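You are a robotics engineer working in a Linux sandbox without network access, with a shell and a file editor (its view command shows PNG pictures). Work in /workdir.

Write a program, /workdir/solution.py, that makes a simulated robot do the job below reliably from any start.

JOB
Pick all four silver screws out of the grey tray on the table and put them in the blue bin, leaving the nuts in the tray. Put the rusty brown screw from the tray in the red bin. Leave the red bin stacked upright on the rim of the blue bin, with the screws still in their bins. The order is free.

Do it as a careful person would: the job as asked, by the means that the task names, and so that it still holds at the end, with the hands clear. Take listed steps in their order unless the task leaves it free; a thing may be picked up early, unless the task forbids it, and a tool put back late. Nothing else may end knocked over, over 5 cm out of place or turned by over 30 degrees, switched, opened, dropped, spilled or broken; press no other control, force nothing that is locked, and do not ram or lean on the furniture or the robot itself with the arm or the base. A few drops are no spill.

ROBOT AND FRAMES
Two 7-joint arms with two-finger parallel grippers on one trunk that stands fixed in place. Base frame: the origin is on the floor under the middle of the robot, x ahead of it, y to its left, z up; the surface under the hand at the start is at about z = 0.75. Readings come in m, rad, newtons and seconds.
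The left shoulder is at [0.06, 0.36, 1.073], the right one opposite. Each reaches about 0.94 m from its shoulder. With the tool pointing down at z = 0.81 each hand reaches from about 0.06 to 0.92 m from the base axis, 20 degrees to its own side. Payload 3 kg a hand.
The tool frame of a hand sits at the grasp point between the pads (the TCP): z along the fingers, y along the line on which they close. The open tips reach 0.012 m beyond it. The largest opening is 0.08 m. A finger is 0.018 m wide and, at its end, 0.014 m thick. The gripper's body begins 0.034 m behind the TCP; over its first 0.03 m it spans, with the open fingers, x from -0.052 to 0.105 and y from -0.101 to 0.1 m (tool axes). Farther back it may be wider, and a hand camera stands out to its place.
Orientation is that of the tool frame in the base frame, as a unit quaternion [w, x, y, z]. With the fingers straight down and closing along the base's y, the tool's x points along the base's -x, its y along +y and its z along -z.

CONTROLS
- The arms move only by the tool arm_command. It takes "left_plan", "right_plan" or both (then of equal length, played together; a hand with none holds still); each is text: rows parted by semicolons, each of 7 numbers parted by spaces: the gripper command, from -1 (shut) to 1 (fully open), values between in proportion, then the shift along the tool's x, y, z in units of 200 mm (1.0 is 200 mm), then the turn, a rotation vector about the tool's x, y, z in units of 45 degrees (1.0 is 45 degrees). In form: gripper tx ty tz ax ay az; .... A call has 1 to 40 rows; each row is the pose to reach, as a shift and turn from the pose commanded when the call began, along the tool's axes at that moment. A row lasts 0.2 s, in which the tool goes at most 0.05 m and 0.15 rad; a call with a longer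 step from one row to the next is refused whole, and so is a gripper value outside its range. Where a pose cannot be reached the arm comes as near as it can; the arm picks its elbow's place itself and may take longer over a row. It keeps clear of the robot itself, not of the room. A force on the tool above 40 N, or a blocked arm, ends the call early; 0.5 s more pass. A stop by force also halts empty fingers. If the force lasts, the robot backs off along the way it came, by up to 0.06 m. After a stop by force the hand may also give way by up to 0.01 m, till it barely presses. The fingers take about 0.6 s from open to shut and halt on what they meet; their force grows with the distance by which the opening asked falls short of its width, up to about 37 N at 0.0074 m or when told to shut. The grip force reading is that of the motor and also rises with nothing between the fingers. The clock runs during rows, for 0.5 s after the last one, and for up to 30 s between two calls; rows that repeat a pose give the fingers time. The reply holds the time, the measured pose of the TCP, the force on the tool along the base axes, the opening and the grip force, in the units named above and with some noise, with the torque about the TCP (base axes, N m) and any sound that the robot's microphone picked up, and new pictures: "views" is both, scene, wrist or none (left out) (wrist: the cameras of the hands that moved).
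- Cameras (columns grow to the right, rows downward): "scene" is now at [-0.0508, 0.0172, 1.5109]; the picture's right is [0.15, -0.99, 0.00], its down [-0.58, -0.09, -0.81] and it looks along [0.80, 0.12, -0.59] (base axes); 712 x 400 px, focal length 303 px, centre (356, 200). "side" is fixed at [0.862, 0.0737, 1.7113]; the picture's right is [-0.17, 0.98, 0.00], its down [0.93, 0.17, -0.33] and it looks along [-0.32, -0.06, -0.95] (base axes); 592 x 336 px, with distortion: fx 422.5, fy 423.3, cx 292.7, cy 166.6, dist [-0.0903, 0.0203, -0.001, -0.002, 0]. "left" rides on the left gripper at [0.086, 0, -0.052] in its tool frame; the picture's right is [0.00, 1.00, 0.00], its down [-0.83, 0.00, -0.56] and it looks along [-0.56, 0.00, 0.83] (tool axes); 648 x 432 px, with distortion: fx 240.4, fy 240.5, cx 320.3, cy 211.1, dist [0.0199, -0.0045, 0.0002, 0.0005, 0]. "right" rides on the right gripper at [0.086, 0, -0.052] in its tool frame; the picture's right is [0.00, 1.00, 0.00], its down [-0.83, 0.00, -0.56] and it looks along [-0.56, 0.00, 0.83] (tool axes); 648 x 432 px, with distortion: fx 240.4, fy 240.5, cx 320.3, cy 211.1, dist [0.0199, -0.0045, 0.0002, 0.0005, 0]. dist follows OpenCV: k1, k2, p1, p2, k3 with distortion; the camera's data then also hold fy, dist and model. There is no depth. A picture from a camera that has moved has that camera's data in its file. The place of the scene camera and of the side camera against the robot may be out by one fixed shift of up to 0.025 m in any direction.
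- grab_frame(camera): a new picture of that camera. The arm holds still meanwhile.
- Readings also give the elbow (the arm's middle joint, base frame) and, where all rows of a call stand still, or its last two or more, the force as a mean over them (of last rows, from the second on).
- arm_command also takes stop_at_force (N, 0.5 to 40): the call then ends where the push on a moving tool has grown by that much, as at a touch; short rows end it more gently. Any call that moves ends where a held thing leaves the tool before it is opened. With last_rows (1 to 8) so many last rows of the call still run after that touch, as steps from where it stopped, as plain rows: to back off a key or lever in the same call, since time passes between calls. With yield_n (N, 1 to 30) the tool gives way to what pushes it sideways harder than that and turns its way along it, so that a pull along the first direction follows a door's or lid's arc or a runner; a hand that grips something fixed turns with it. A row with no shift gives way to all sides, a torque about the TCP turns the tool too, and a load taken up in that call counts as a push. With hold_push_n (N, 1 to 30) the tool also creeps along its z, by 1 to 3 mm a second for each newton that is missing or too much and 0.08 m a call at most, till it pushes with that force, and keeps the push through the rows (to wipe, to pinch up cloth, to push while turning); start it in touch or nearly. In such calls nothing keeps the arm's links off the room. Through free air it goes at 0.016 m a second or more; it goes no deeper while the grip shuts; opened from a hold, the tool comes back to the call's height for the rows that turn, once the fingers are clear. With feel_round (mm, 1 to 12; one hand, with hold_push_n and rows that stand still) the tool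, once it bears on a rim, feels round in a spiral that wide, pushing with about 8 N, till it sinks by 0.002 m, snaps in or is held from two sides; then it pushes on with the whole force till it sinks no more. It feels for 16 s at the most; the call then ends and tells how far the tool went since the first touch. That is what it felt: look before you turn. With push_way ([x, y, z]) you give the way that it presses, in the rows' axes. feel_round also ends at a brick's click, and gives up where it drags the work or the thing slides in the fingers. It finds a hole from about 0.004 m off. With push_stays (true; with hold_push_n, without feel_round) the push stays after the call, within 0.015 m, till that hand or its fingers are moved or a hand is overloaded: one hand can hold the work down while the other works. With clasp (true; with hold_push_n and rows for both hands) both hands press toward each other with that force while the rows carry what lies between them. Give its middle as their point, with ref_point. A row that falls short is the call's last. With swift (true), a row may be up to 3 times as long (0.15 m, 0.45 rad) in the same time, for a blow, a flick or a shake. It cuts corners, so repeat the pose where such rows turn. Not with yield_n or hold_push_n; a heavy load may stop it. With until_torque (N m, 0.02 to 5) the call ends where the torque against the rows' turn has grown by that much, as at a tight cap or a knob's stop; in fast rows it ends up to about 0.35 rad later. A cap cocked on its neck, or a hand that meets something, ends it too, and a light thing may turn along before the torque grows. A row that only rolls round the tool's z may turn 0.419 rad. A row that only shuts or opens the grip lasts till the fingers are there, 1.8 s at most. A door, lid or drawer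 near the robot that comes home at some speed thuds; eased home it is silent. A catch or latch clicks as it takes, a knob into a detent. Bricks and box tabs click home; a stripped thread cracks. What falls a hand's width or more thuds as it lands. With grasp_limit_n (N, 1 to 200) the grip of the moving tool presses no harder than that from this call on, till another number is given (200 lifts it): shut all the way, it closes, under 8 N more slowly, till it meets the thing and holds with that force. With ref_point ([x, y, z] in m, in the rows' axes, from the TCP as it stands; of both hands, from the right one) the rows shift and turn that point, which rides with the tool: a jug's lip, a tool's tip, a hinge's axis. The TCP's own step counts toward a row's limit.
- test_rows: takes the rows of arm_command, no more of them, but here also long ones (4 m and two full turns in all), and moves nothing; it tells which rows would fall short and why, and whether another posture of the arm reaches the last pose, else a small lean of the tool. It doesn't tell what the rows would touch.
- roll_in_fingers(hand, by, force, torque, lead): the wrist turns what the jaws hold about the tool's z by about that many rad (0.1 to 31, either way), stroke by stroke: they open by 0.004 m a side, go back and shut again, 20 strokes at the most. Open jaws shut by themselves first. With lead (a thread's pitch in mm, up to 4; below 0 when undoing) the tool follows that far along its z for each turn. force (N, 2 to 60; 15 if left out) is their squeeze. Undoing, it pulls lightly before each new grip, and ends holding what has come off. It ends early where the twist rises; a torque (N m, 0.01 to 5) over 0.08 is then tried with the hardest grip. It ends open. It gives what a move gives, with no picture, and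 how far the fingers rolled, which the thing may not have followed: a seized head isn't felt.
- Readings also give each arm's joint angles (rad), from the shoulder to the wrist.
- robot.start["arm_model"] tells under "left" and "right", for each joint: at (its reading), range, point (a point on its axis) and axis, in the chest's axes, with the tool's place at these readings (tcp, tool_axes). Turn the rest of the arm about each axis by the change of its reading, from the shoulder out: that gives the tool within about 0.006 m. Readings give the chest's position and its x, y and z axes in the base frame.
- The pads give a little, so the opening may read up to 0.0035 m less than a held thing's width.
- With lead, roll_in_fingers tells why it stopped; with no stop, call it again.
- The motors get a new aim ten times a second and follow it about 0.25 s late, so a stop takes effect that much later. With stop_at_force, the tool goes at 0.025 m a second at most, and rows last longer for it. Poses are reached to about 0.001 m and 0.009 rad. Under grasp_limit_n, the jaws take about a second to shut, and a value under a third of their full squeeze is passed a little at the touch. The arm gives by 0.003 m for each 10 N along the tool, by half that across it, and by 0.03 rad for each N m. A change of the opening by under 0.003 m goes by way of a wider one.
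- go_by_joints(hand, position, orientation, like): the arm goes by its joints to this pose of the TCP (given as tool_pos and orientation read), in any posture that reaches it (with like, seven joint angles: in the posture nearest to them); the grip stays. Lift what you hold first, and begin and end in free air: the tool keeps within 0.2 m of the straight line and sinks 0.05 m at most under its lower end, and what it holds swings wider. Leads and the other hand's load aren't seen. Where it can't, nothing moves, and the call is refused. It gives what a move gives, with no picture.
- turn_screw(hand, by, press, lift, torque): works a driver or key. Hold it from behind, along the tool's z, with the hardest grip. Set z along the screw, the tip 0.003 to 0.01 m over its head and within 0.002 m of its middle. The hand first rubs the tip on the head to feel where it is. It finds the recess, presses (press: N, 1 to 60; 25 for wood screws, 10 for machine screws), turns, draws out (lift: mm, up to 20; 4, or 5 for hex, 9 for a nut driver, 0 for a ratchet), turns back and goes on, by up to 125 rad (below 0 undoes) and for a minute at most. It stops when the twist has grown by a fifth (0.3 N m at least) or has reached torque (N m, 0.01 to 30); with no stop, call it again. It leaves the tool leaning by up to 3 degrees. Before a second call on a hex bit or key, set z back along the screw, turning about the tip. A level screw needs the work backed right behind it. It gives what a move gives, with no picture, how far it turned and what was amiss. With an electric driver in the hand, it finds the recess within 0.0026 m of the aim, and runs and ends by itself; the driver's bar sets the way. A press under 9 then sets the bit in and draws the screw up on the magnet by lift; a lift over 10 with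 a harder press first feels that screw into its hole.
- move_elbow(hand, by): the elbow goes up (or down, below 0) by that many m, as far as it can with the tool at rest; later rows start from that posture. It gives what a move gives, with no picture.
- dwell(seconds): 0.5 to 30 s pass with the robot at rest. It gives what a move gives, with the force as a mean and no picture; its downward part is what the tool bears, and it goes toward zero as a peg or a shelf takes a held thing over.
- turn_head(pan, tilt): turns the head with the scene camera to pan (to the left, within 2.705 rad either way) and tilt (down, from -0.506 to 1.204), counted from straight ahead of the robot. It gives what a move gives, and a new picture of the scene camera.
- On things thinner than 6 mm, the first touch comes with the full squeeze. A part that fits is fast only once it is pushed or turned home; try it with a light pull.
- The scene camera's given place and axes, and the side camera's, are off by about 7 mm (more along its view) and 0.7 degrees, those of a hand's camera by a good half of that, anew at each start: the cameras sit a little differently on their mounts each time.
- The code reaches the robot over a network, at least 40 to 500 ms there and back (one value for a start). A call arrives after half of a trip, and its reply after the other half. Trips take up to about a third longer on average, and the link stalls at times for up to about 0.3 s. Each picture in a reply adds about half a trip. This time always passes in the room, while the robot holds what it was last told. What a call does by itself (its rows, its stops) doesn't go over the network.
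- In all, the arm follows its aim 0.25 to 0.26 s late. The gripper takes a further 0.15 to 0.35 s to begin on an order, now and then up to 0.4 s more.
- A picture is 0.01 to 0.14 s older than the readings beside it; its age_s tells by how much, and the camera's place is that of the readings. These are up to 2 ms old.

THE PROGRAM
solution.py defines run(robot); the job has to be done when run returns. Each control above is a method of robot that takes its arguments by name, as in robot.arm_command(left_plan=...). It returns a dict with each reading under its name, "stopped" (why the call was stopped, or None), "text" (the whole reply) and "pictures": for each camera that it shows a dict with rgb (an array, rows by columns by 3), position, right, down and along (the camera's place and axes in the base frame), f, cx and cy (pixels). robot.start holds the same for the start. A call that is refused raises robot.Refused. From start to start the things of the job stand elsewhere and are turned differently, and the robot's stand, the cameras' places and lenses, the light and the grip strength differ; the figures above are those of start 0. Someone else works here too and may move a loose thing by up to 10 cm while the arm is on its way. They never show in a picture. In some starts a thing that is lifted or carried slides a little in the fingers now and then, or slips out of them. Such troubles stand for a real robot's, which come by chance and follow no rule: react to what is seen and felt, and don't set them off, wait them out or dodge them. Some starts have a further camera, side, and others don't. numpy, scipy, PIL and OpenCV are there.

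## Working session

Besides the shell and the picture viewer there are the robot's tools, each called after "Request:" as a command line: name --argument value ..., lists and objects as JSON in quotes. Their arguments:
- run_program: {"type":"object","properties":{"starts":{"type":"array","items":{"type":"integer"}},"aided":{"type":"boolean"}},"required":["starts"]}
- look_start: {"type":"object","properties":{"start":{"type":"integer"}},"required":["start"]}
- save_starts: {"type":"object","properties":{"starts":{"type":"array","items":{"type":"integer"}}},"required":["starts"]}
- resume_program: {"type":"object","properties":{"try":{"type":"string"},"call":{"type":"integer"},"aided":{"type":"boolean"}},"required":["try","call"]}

Start 0 reads:
time_s: 0.0
left_tool_pos: [0.5411, 0.2621, 1.0718]
left_orientation: [0.0, 0.0, 1.0, 0.0]
left_wrist_force: [0.1, 0.0, 0.0]
left_torque: [0.0, -0.01, 0.01]
left_opening: 0.08
left_gripper_force: 0.1
left_joint angles: [0.112, -0.168, 0.086, 2.258, 0.016, 1.051, 0.188]
left_elbow: [0.0904, 0.3517, 1.3992]
right_tool_pos: [0.5774, -0.2372, 1.111]
right_orientation: [0.0, 0.0, 1.0, 0.0]
right_wrist_force: [-0.1, 0.0, -0.2]
right_torque: [0.02, 0.04, 0.01]
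right_opening: 0.0803
right_gripper_force: 0.1
right_joint angles: [0.124, -0.075, 0.106, 2.053, 0.009, 1.162, 0.227]
right_elbow: [0.1152, -0.3452, 1.3952]
chest position: [0.0001, 0.0, 1.073]
chest axes: [[1.0, -0.0002, 0.0], [0.0002, 1.0, 0.0], [0.0, 0.0, 1.0]]
head pan, tilt: [0.15, 0.627]
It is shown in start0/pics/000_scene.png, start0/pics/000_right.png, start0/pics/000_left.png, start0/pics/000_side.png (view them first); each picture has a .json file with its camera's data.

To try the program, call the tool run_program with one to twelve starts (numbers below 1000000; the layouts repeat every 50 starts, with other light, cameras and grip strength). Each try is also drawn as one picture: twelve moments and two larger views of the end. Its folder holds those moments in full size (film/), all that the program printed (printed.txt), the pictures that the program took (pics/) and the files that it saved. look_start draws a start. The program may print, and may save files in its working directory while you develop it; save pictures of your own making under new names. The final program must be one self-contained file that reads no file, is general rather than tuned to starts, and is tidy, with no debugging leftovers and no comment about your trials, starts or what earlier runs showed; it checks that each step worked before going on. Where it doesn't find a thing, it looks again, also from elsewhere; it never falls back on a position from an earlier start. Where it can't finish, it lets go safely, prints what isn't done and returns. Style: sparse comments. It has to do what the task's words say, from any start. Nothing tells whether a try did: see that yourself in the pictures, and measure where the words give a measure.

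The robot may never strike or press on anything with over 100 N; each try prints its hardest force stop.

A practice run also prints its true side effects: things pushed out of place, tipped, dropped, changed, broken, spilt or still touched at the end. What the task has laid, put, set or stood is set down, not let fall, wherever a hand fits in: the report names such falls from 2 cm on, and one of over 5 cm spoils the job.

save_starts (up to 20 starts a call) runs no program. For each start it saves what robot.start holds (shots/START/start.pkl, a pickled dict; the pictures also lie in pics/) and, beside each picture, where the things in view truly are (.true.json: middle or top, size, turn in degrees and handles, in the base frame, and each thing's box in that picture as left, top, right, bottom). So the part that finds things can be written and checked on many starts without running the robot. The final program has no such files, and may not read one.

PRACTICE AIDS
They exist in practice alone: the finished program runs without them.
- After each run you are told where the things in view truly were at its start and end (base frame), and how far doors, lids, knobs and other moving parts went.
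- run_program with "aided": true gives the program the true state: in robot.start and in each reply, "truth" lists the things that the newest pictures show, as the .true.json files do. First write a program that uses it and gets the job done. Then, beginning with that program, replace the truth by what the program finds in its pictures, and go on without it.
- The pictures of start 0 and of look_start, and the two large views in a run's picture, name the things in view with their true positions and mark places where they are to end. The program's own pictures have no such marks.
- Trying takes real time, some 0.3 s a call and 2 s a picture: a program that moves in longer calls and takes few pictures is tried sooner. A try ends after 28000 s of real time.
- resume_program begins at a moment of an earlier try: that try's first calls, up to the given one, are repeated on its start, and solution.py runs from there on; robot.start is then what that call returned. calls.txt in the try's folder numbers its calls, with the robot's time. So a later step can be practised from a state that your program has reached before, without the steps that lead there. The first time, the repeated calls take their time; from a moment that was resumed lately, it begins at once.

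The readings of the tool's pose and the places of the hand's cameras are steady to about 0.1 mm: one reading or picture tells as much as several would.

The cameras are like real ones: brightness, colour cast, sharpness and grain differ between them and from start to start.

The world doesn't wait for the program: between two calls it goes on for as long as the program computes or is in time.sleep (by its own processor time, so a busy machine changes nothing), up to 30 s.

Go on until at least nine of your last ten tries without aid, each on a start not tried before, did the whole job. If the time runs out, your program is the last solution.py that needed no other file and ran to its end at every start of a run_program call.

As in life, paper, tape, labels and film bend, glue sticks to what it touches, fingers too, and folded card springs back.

```bash
cd /workdir; ls -laR . | head -50; for f in start0/pics/*.json; do echo $f; cat $f; echo; done; nproc; free -g; python3 -V; python3 -c "import cv2, scipy, numpy; print(cv2.__version__, scipy.__version__, numpy.__version__)"; pip list 2>/dev/null | head -50
```

```text
.:
total 16
drwxr-xr-x  4 agent agent 4096 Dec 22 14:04 .
drwxr-xr-x 22 root  root  4096 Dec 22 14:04 ..
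drwxr-xr-x  2 agent agent 4096 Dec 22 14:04 pics
drwxr-xr-x  3 agent agent 4096 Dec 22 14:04 start0

./pics:
total 8
drwxr-xr-x 2 agent agent 4096 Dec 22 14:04 .
drwxr-xr-x 4 agent agent 4096 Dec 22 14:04 ..

./start0:
total 12
drwxr-xr-x 3 agent agent 4096 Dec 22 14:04 .
drwxr-xr-x 4 agent agent 4096 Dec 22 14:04 ..
drwxr-xr-x 2 agent agent 4096 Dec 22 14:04 pics

./start0/pics:
total 1404
drwxr-xr-x 2 agent agent   4096 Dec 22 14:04 .
drwxr-xr-x 3 agent agent   4096 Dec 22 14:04 ..
-rw-r--r-- 1 agent agent    275 Jan  1  1970 000_left.json
-rw-r--r-- 1 agent agent 358359 Jan  1  1970 000_left.png
-rw-r--r-- 1 agent agent    275 Jan  1  1970 000_right.json
-rw-r--r-- 1 agent agent 371159 Jan  1  1970 000_right.png
-rw-r--r-- 1 agent agent    194 Jan  1  1970 000_scene.json
-rw-r--r-- 1 agent agent 384259 Jan  1  1970 000_scene.png
-rw-r--r-- 1 agent agent    274 Jan  1  1970 000_side.json
-rw-r--r-- 1 agent agent 294899 Jan  1  1970 000_side.png
start0/pics/000_left.json
{"position": [0.4545, 0.2617, 1.1229], "right": [-0.0001, 1.0, -0.0009], "down": [0.8272, 0.0005, 0.5619], "along": [0.5619, -0.0007, -0.8272], "f": 240.4, "cx": 320.3, "cy": 211.1, "fy": 240.5, "dist": [0.0199, -0.0045, 0.0002, 0.0005, 0], "model": "radial", "age_s": 0.077}
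start0/pics/000_right.json
{"position": [0.4917, -0.2373, 1.1633], "right": [0.0004, 1.0, -0.0016], "down": [0.8271, 0.0006, 0.5621], "along": [0.5621, -0.0015, -0.8271], "f": 240.4, "cx": 320.3, "cy": 211.1, "fy": 240.5, "dist": [0.0199, -0.0045, 0.0002, 0.0005, 0], "model": "radial", "age_s": 0.081}
start0/pics/000_scene.json
{"position": [-0.0508, 0.0172, 1.5109], "right": [0.15, -0.9887, 0.0], "down": [-0.58, -0.088, -0.8098], "along": [0.8007, 0.1215, -0.5867], "f": 303.2, "cx": 356.0, "cy": 200.0, "age_s": 0.092}
start0/pics/000_side.json
{"position": [0.862, 0.0737, 1.7113], "right": [-0.175, 0.9846, 0.0], "down": [0.9307, 0.1654, -0.3261], "along": [-0.3211, -0.0571, -0.9453], "f": 422.5, "cx": 292.7, "cy": 166.6, "fy": 423.3, "dist": [-0.0903, 0.0203, -0.001, -0.002, 0], "model": "radial", "age_s": 0.071}
2
               total        used        free      shared  buff/cache   available
Mem:               3           0           3           0           0           3
Swap:              0           0           0
Python 3.13.15
4.12.0 1.16.1 2.3.5
```

View /workdir/start0/pics/000_scene.png

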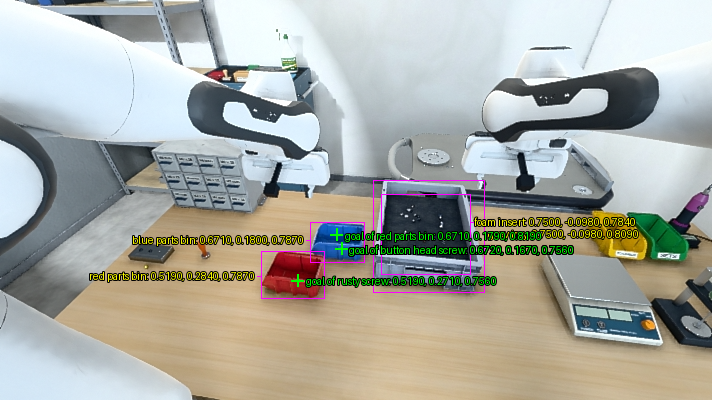

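View /workdir/start0/pics/000_right.png

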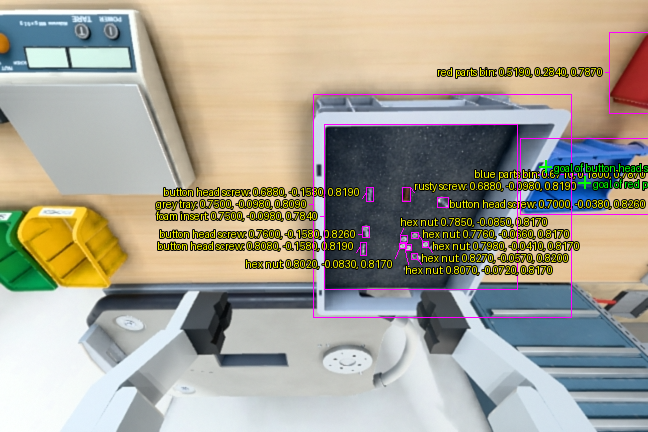

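View /workdir/start0/pics/000_left.png

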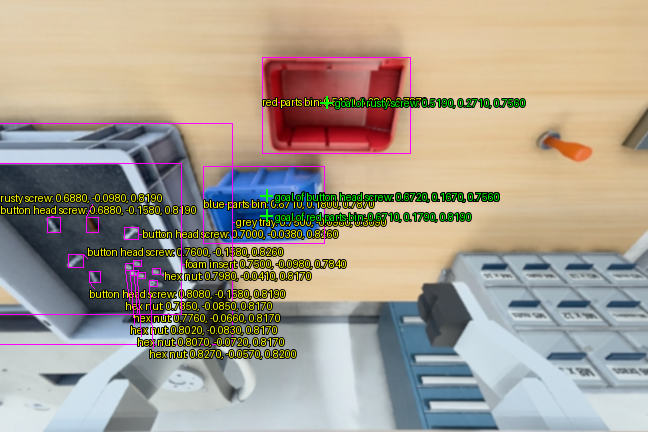

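View /workdir/start0/pics/000_side.png

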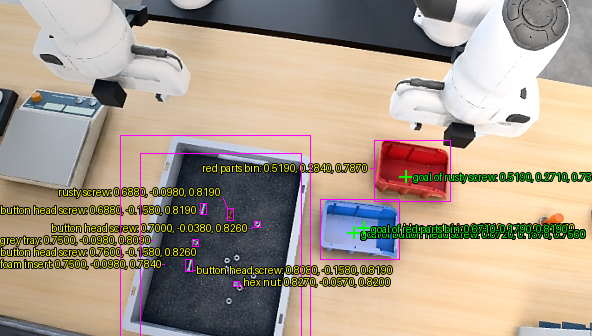

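Request:
save_starts --starts '[0,1,2,3,4,5,6,7,8,9,10,11,12,13,14,15,16,17,18,19]'

```text
shots/0: start.pkl, pics/000_scene.true.json, pics/000_right.true.json, pics/000_left.true.json, pics/000_side.true.json
shots/1: start.pkl, pics/000_scene.true.json, pics/000_right.true.json, pics/000_left.true.json, pics/000_side.true.json
shots/2: start.pkl, pics/000_scene.true.json, pics/000_right.true.json, pics/000_left.true.json, pics/000_side.true.json
shots/3: start.pkl, pics/000_scene.true.json, pics/000_right.true.json, pics/000_left.true.json, pics/000_side.true.json
shots/4: start.pkl, pics/000_scene.true.json, pics/000_right.true.json, pics/000_left.true.json, pics/000_side.true.json
shots/5: start.pkl, pics/000_scene.true.json, pics/000_right.true.json, pics/000_left.true.json, pics/000_side.true.json
shots/6: start.pkl, pics/000_scene.true.json, pics/000_right.true.json, pics/000_left.true.json, pics/000_side.true.json
shots/7: start.pkl, pics/000_scene.true.json, pics/000_right.true.json, pics/000_left.true.json, pics/000_side.true.json
shots/8: start.pkl, pics/000_scene.true.json, pics/000_right.true.json, pics/000_left.true.json, pics/000_side.true.json
shots/9: start.pkl, pics/000_scene.true.json, pics/000_right.true.json, pics/000_left.true.json, pics/000_side.true.json
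shots/10: start.pkl, pics/000_scene.true.json, pics/000_right.true.json, pics/000_left.true.json, pics/000_side.true.json
shots/11: start.pkl, pics/000_scene.true.json, pics/000_right.true.json, pics/000_left.true.json, pics/000_side.true.json
shots/12: start.pkl, pics/000_scene.true.json, pics/000_right.true.json, pics/000_left.true.json, pics/000_side.true.json
shots/13: start.pkl, pics/000_scene.true.json, pics/000_right.true.json, pics/000_left.true.json, pics/000_side.true.json
shots/14: start.pkl, pics/000_scene.true.json, pics/000_right.true.json, pics/000_left.true.json, pics/000_side.true.json
shots/15: start.pkl, pics/000_scene.true.json, pics/000_right.true.json, pics/000_left.true.json, pics/000_side.true.json
shots/16: start.pkl, pics/000_scene.true.json, pics/000_right.true.json, pics/000_left.true.json, pics/000_side.true.json
shots/17: start.pkl, pics/000_scene.true.json, pics/000_right.true.json, pics/000_left.true.json, pics/000_side.true.json
shots/18: start.pkl, pics/000_scene.true.json, pics/000_right.true.json, pics/000_left.true.json, pics/000_side.true.json
shots/19: start.pkl, pics/000_scene.true.json, pics/000_right.true.json, pics/000_left.true.json, pics/000_side.true.json
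```

```bash
cd /workdir; ls -R shots/0; cat shots/0/pics/000_right.true.json; echo; python3 -c "
import pickle
s=pickle.load(open('shots/0/start.pkl','rb'))
for k,v in s.items():
    if k=='pictures':
        for c,p in v.items(): print(c,{a:(b if a!='rgb' else b.shape) for a,b in p.items()})
    else: print(k,repr(v))
"
```

```text
shots/0:
pics
start.pkl

shots/0/pics:
000_left.json
000_left.png
000_left.true.json
000_right.json
000_right.png
000_right.true.json
000_scene.json
000_scene.png
000_scene.true.json
000_side.json
000_side.png
000_side.true.json
{"time_s": 0.0, "things": [{"name": "button head screw", "centre": [0.7, -0.038, 0.826], "size": [0.012, 0.012, 0.024], "yaw": -90.0, "tilt": 0, "foot_top_z": [0.814, 0.838], "box": [437, 197, 448, 207]}, {"name": "blue parts bin", "centre": [0.671, 0.18, 0.787], "size": [0.102, 0.17, 0.075], "yaw": -178.0, "tilt": 0, "foot_top_z": [0.75, 0.825], "box": [520, 138, 651, 214]}, {"name": "button head screw", "centre": [0.688, -0.158, 0.819], "size": [0.012, 0.012, 0.024], "yaw": -90.0, "tilt": 98, "foot_top_z": [0.811, 0.826], "box": [366, 187, 373, 201]}, {"name": "button head screw", "centre": [0.76, -0.158, 0.826], "size": [0.012, 0.012, 0.024], "yaw": -90.0, "tilt": 0, "foot_top_z": [0.814, 0.838], "box": [362, 226, 369, 237]}, {"name": "button head screw", "centre": [0.808, -0.158, 0.819], "size": [0.012, 0.012, 0.024], "yaw": -90.0, "tilt": 98, "foot_top_z": [0.811, 0.826], "box": [360, 242, 366, 255]}, {"name": "rusty screw", "centre": [0.688, -0.098, 0.819], "size": [0.012, 0.012, 0.024], "yaw": -90.0, "tilt": 98, "foot_top_z": [0.811, 0.826], "box": [402, 187, 410, 201]}, {"name": "red parts bin", "centre": [0.519, 0.284, 0.787], "size": [0.102, 0.17, 0.075], "yaw": 179.0, "tilt": 0, "foot_top_z": [0.75, 0.825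], "box": [609, 32, 653, 113]}, {"name": "blue bin's stacking rim", "top": [0.671, 0.179, 0.819], "size": [0.102, 0.172], "yaw": -178.0}, {"name": "grey tray", "centre": [0.75, -0.098, 0.809], "size": [0.298, 0.398, 0.118], "yaw": -90.0, "tilt": 0, "foot_top_z": [0.75, 0.867], "handles": [[0.558, -0.098, 0.851], [0.942, -0.098, 0.851]], "box": [313, 94, 571, 317]}, {"name": "hex nut", "centre": [0.785, -0.085, 0.817], "size": [0.012, 0.01, 0.005], "yaw": -71.0, "tilt": 0, "foot_top_z": [0.814, 0.819], "box": [400, 235, 407, 242]}, {"name": "hex nut", "centre": [0.776, -0.066, 0.817], "size": [0.012, 0.01, 0.005], "yaw": -105.0, "tilt": 0, "foot_top_z": [0.814, 0.819], "box": [411, 232, 418, 238]}, {"name": "foam insert", "centre": [0.75, -0.098, 0.784], "size": [0.267, 0.365, 0.061], "yaw": -90.0, "tilt": 0, "foot_top_z": [0.753, 0.814], "box": [324, 124, 517, 289]}, {"name": "hex nut", "centre": [0.802, -0.083, 0.817], "size": [0.012, 0.01, 0.005], "yaw": -48.0, "tilt": 0, "foot_top_z": [0.814, 0.819], "box": [399, 243, 406, 248]}, {"name": "hex nut", "centre": [0.807, -0.072, 0.817], "size": [0.012, 0.01, 0.005], "yaw": -85.0, "tilt": 0, "foot_top_z": [0.814, 0.819], "box": [405, 244, 411, 250]}, {"name": "hex nut", "centre": [0.798, -0.041, 0.817], "size": [0.012, 0.01, 0.005], "yaw": -62.0, "tilt": 0, "foot_top_z": [0.814, 0.819], "box": [422, 241, 428, 247]}, {"name": "hex nut", "centre": [0.827, -0.057, 0.82], "size": [0.012, 0.01, 0.005], "yaw": -139.0, "tilt": 133, "foot_top_z": [0.812, 0.827], "box": [411, 253, 417, 259]}]}
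stopped None
text 'time_s: 0.0\nleft_tool_pos: [0.5411, 0.2621, 1.0718]\nleft_orientation: [0.0, 0.0, 1.0, 0.0]\nleft_wrist_force: [0.1, 0.0, 0.0]\nleft_torque: [0.0, -0.01, 0.01]\nleft_opening: 0.08\nleft_gripper_force: 0.1\nleft_joint angles: [0.112, -0.168, 0.086, 2.258, 0.016, 1.051, 0.188]\nleft_elbow: [0.0904, 0.3517, 1.3992]\nright_tool_pos: [0.5774, -0.2372, 1.111]\nright_orientation: [0.0, 0.0, 1.0, 0.0]\nright_wrist_force: [-0.1, 0.0, -0.2]\nright_torque: [0.02, 0.04, 0.01]\nright_opening: 0.0803\nright_gripper_force: 0.1\nright_joint angles: [0.124, -0.075, 0.106, 2.053, 0.009, 1.162, 0.227]\nright_elbow: [0.1152, -0.3452, 1.3952]\nchest position: [0.0001, 0.0, 1.073]\nchest axes: [[1.0, -0.0002, 0.0], [0.0002, 1.0, 0.0], [0.0, 0.0, 1.0]]\nhead pan, tilt: [0.15, 0.627]'
time_s 0.0
left_tool_pos [0.5411, 0.2621, 1.0718]
left_orientation [0.0, 0.0, 1.0, 0.0]
left_wrist_force [0.1, 0.0, 0.0]
left_torque [0.0, -0.01, 0.01]
left_opening 0.08
left_gripper_force 0.1
left_joint angles [0.112, -0.168, 0.086, 2.258, 0.016, 1.051, 0.188]
left_elbow [0.0904, 0.3517, 1.3992]
right_tool_pos [0.5774, -0.2372, 1.111]
right_orientation [0.0, 0.0, 1.0, 0.0]
right_wrist_force [-0.1, 0.0, -0.2]
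right_torque [0.02, 0.04, 0.01]
right_opening 0.0803
right_gripper_force 0.1
right_joint angles [0.124, -0.075, 0.106, 2.053, 0.009, 1.162, 0.227]
right_elbow [0.1152, -0.3452, 1.3952]
chest position [0.0001, 0.0, 1.073]
chest axes [[1.0, -0.0002, 0.0], [0.0002, 1.0, 0.0], [0.0, 0.0, 1.0]]
head pan, tilt [0.15, 0.627]
scene {'position': array([-0.0508,  0.0172,  1.5109]), 'right': array([ 0.15  , -0.9887,  0.    ]), 'down': array([-0.58  , -0.088 , -0.8098]), 'along': array([ 0.8007,  0.1215, -0.5867]), 'f': 303.2, 'cx': 356.0, 'cy': 200.0, 'age_s': 0.092, 'rgb': (400, 712, 3)}
right {'position': array([ 0.4917, -0.2373,  1.1633]), 'right': array([ 4.0e-04,  1.0e+00, -1.6e-03]), 'down': array([8.271e-01, 6.000e-04, 5.621e-01]), 'along': array([ 0.5621, -0.0015, -0.8271]), 'f': 240.4, 'cx': 320.3, 'cy': 211.1, 'fy': 240.5, 'dist': array([ 0.0199, -0.0045,  0.0002,  0.0005,  0.    ]), 'model': 'radial', 'age_s': 0.081, 'rgb': (432, 648, 3)}
left {'position': array([0.4545, 0.2617, 1.1229]), 'right': array([-1.e-04,  1.e+00, -9.e-04]), 'down': array([8.272e-01, 5.000e-04, 5.619e-01]), 'along': array([ 5.619e-01, -7.000e-04, -8.272e-01]), 'f': 240.4, 'cx': 320.3, 'cy': 211.1, 'fy': 240.5, 'dist': array([ 0.0199, -0.0045,  0.0002,  0.0005,  0.    ]), 'model': 'radial', 'age_s': 0.077, 'rgb': (432, 648, 3)}
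side {'position': array([0.862 , 0.0737, 1.7113]), 'right': array([-0.175 ,  0.9846,  0.    ]), 'down': array([ 0.9307,  0.1654, -0.3261]), 'along': array([-0.3211, -0.0571, -0.9453]), 'f': 422.5, 'cx': 292.7, 'cy': 166.6, 'fy': 423.3, 'dist': array([-0.0903,  0.0203, -0.001 , -0.002 ,  0.    ]), 'model': 'radial', 'age_s': 0.071, 'rgb': (336, 592, 3)}
arm_model {'left': {'at': [0.11205, -0.1679, 0.08517, 2.25863, 0.01641, 1.05034, 0.1878], 'range': [[-2.86234, 2.86234], [-1.72788, 1.72788], [-2.86234, 2.86234], [0.10472, 3.03687], [-2.86234, 2.86234], [-0.57596, 3.12414], [-3.64774, 2.07694]], 'point': [[0.06, 0.36, 0.0], [0.06, 0.36, 0.0], [0.0075, 0.3659, 0.3116], [0.0873, 0.3499, 0.3253], [0.4546, 0.2786, 0.2059], [0.4546, 0.2786, 0.2059], [0.5411, 0.2622, 0.0989]], 'axis': [[0.0, 0.0, -1.0], [0.1119, 0.9937, 0.0], [0.166, -0.0187, -0.9859], [0.1949, 0.9807, 0.0142], [-0.8523, 0.1621, 0.4973], [0.1869, 0.9824, 0.0], [0.0, 0.0, 1.0]], 'slides': [False, False, False, False, False, False, False], 'tcp': [0.5411, 0.2622, -0.0011], 'tool_axes': [[-1.0, 0.0002, 0.0], [0.0002, 1.0, 0.0], [0.0, 0.0, -1.0]]}, 'right': {'at': [0.12444, -0.07505, 0.10629, 2.05321, 0.00873, 1.16291, 0.22724], 'range': [[-2.86234, 2.86234], [-1.72788, 1.72788], [-2.86234, 2.86234], [0.10472, 3.03687], [-2.86234, 2.86234], [-0.57596, 3.12414], [-3.64774, 2.07694]], 'point': [[0.06, -0.36, 0.0], [0.06, -0.36, 0.0], [0.0365, -0.3629, 0.3151], [0.1166, -0.3441, 0.3213], [0.4918, -0.2567, 0.2447], [0.4918, -0.2567, 0.2447], [0.5775, -0.2369, 0.1377]], 'axis': [[0.0, 0.0, 1.0], [-0.1241, 0.9923, 0.0], [-0.0744, -0.0093, 0.9972], [-0.2284, 0.9735, -0.008], [0.8945, 0.2066, -0.3965], [-0.225, 0.9744, 0.0], [0.0001, 0.0, -1.0]], 'slides': [False, False, False, False, False, False, False], 'tcp': [0.5775,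 -0.2369, 0.0377], 'tool_axes': [[-1.0, 0.0003, -0.0001], [0.0003, 1.0, 0.0], [0.0001, 0.0, -1.0]]}}
```

Request:
save_starts --starts '[20,21,22,23,24,25,26,27,28,29]'

```text
shots/20: start.pkl, pics/000_scene.true.json, pics/000_right.true.json, pics/000_left.true.json, pics/000_side.true.json
shots/21: start.pkl, pics/000_scene.true.json, pics/000_right.true.json, pics/000_left.true.json, pics/000_side.true.json
shots/22: start.pkl, pics/000_scene.true.json, pics/000_right.true.json, pics/000_left.true.json, pics/000_side.true.json
shots/23: start.pkl, pics/000_scene.true.json, pics/000_right.true.json, pics/000_left.true.json, pics/000_side.true.json
shots/24: start.pkl, pics/000_scene.true.json, pics/000_right.true.json, pics/000_left.true.json, pics/000_side.true.json
shots/25: start.pkl, pics/000_scene.true.json, pics/000_right.true.json, pics/000_left.true.json, pics/000_side.true.json
shots/26: start.pkl, pics/000_scene.true.json, pics/000_right.true.json, pics/000_left.true.json, pics/000_side.true.json
shots/27: start.pkl, pics/000_scene.true.json, pics/000_right.true.json, pics/000_left.true.json, pics/000_side.true.json
shots/28: start.pkl, pics/000_scene.true.json, pics/000_right.true.json, pics/000_left.true.json, pics/000_side.true.json
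shots/29: start.pkl, pics/000_scene.true.json, pics/000_right.true.json, pics/000_left.true.json, pics/000_side.true.json
```

```bash
cd /workdir; cat > summ.py <<'E'
import pickle,json,glob,sys
import numpy as np
def things(i):
    out=[]
    for f in sorted(glob.glob(f'shots/{i}/pics/*.true.json')):
        for t in json.load(open(f))['things']:
            t=dict(t); t.pop('box',None)
            if t not in out: out.append(t)
    return out
if __name__=='__main__':
  for i in range(30):
    s=pickle.load(open(f'shots/{i}/start.pkl','rb'))
    print('==',i,s['left_tool_pos'],s['right_tool_pos'],list(s['pictures']),s['head pan, tilt'], s['chest position'])
    for t in sorted(things(i),key=lambda t:t['name']):
        if t['name'] in('hex nut',): continue
        print('   ',t['name'],t.get('centre',t.get('top')),t['size'],t['yaw'],t.get('tilt'))
    print('    nuts',sum(t['name']=='hex nut' for t in things(i)))
E
python3 summ.py
```

```text
== 0 [0.5411, 0.2621, 1.0718] [0.5774, -0.2372, 1.111] ['scene', 'right', 'left', 'side'] [0.15, 0.627] [0.0001, 0.0, 1.073]
    blue bin's stacking rim [0.671, 0.179, 0.819] [0.102, 0.172] -178.0 None
    blue parts bin [0.671, 0.18, 0.787] [0.102, 0.17, 0.075] -178.0 0
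    button head screw [0.7, -0.038, 0.826] [0.012, 0.012, 0.024] -90.0 0
    button head screw [0.688, -0.158, 0.819] [0.012, 0.012, 0.024] -90.0 98
    button head screw [0.76, -0.158, 0.826] [0.012, 0.012, 0.024] -90.0 0
    button head screw [0.808, -0.158, 0.819] [0.012, 0.012, 0.024] -90.0 98
    foam insert [0.75, -0.098, 0.784] [0.267, 0.365, 0.061] -90.0 0
    grey tray [0.75, -0.098, 0.809] [0.298, 0.398, 0.118] -90.0 0
    red parts bin [0.519, 0.284, 0.787] [0.102, 0.17, 0.075] 179.0 0
    rusty screw [0.688, -0.098, 0.819] [0.012, 0.012, 0.024] -90.0 98
    nuts 6
== 1 [0.4704, 0.2269, 1.1382] [0.4868, -0.1859, 1.0526] ['scene', 'right', 'left', 'side'] [0.394, 0.85] [-0.0001, -0.0001, 1.073]
    blue bin's stacking rim [0.644, 0.199, 0.819] [0.102, 0.172] 111.0 None
    blue parts bin [0.645, 0.199, 0.787] [0.102, 0.17, 0.075] 111.0 0
    button head screw [0.656, 0.01, 0.826] [0.012, 0.012, 0.024] -90.0 0
    button head screw [0.644, -0.11, 0.819] [0.012, 0.012, 0.024] -90.0 98
    button head screw [0.716, -0.11, 0.826] [0.012, 0.012, 0.024] -90.0 0
    button head screw [0.764, -0.11, 0.819] [0.012, 0.012, 0.024] -90.0 98
    foam insert [0.706, -0.05, 0.784] [0.267, 0.365, 0.061] -90.0 0
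    grey tray [0.706, -0.05, 0.809] [0.298, 0.398, 0.118] -90.0 0
    red parts bin [0.343, 0.007, 0.787] [0.102, 0.17, 0.075] 169.0 0
    rusty screw [0.644, -0.05, 0.819] [0.012, 0.012, 0.024] -90.0 98
    nuts 6
== 2 [0.4074, 0.0517, 1.0666] [0.5353, -0.3529, 1.0436] ['scene', 'right', 'left', 'side'] [-0.028, 0.796] [0.0, 0.0001, 1.0729]
    blue bin's stacking rim [0.656, 0.02, 0.819] [0.102, 0.172] 89.0 None
    blue parts bin [0.657, 0.02, 0.787] [0.102, 0.17, 0.075] 89.0 0
    button head screw [0.75, -0.171, 0.826] [0.012, 0.012, 0.024] -90.0 0
    button head screw [0.738, -0.291, 0.819] [0.012, 0.012, 0.024] -90.0 98
    button head screw [0.81, -0.291, 0.826] [0.012, 0.012, 0.024] -90.0 0
    button head screw [0.858, -0.291, 0.819] [0.012, 0.012, 0.024] -90.0 98
    foam insert [0.8, -0.231, 0.784] [0.267, 0.365, 0.061] -90.0 0
    grey tray [0.8, -0.231, 0.809] [0.298, 0.398, 0.118] -90.0 0
    red parts bin [0.422, 0.045, 0.787] [0.102, 0.17, 0.075] 139.0 0
    rusty screw [0.738, -0.231, 0.819] [0.012, 0.012, 0.024] -90.0 98Traceback (most recent call last):
  File "/workdir/summ.py", line 16, in <module>
    print('   ',t['name'],t.get('centre',t.get('top')),t['size'],t['yaw'],t.get('tilt'))
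                                                       ~^^^^^^^^
KeyError: 'size'
```

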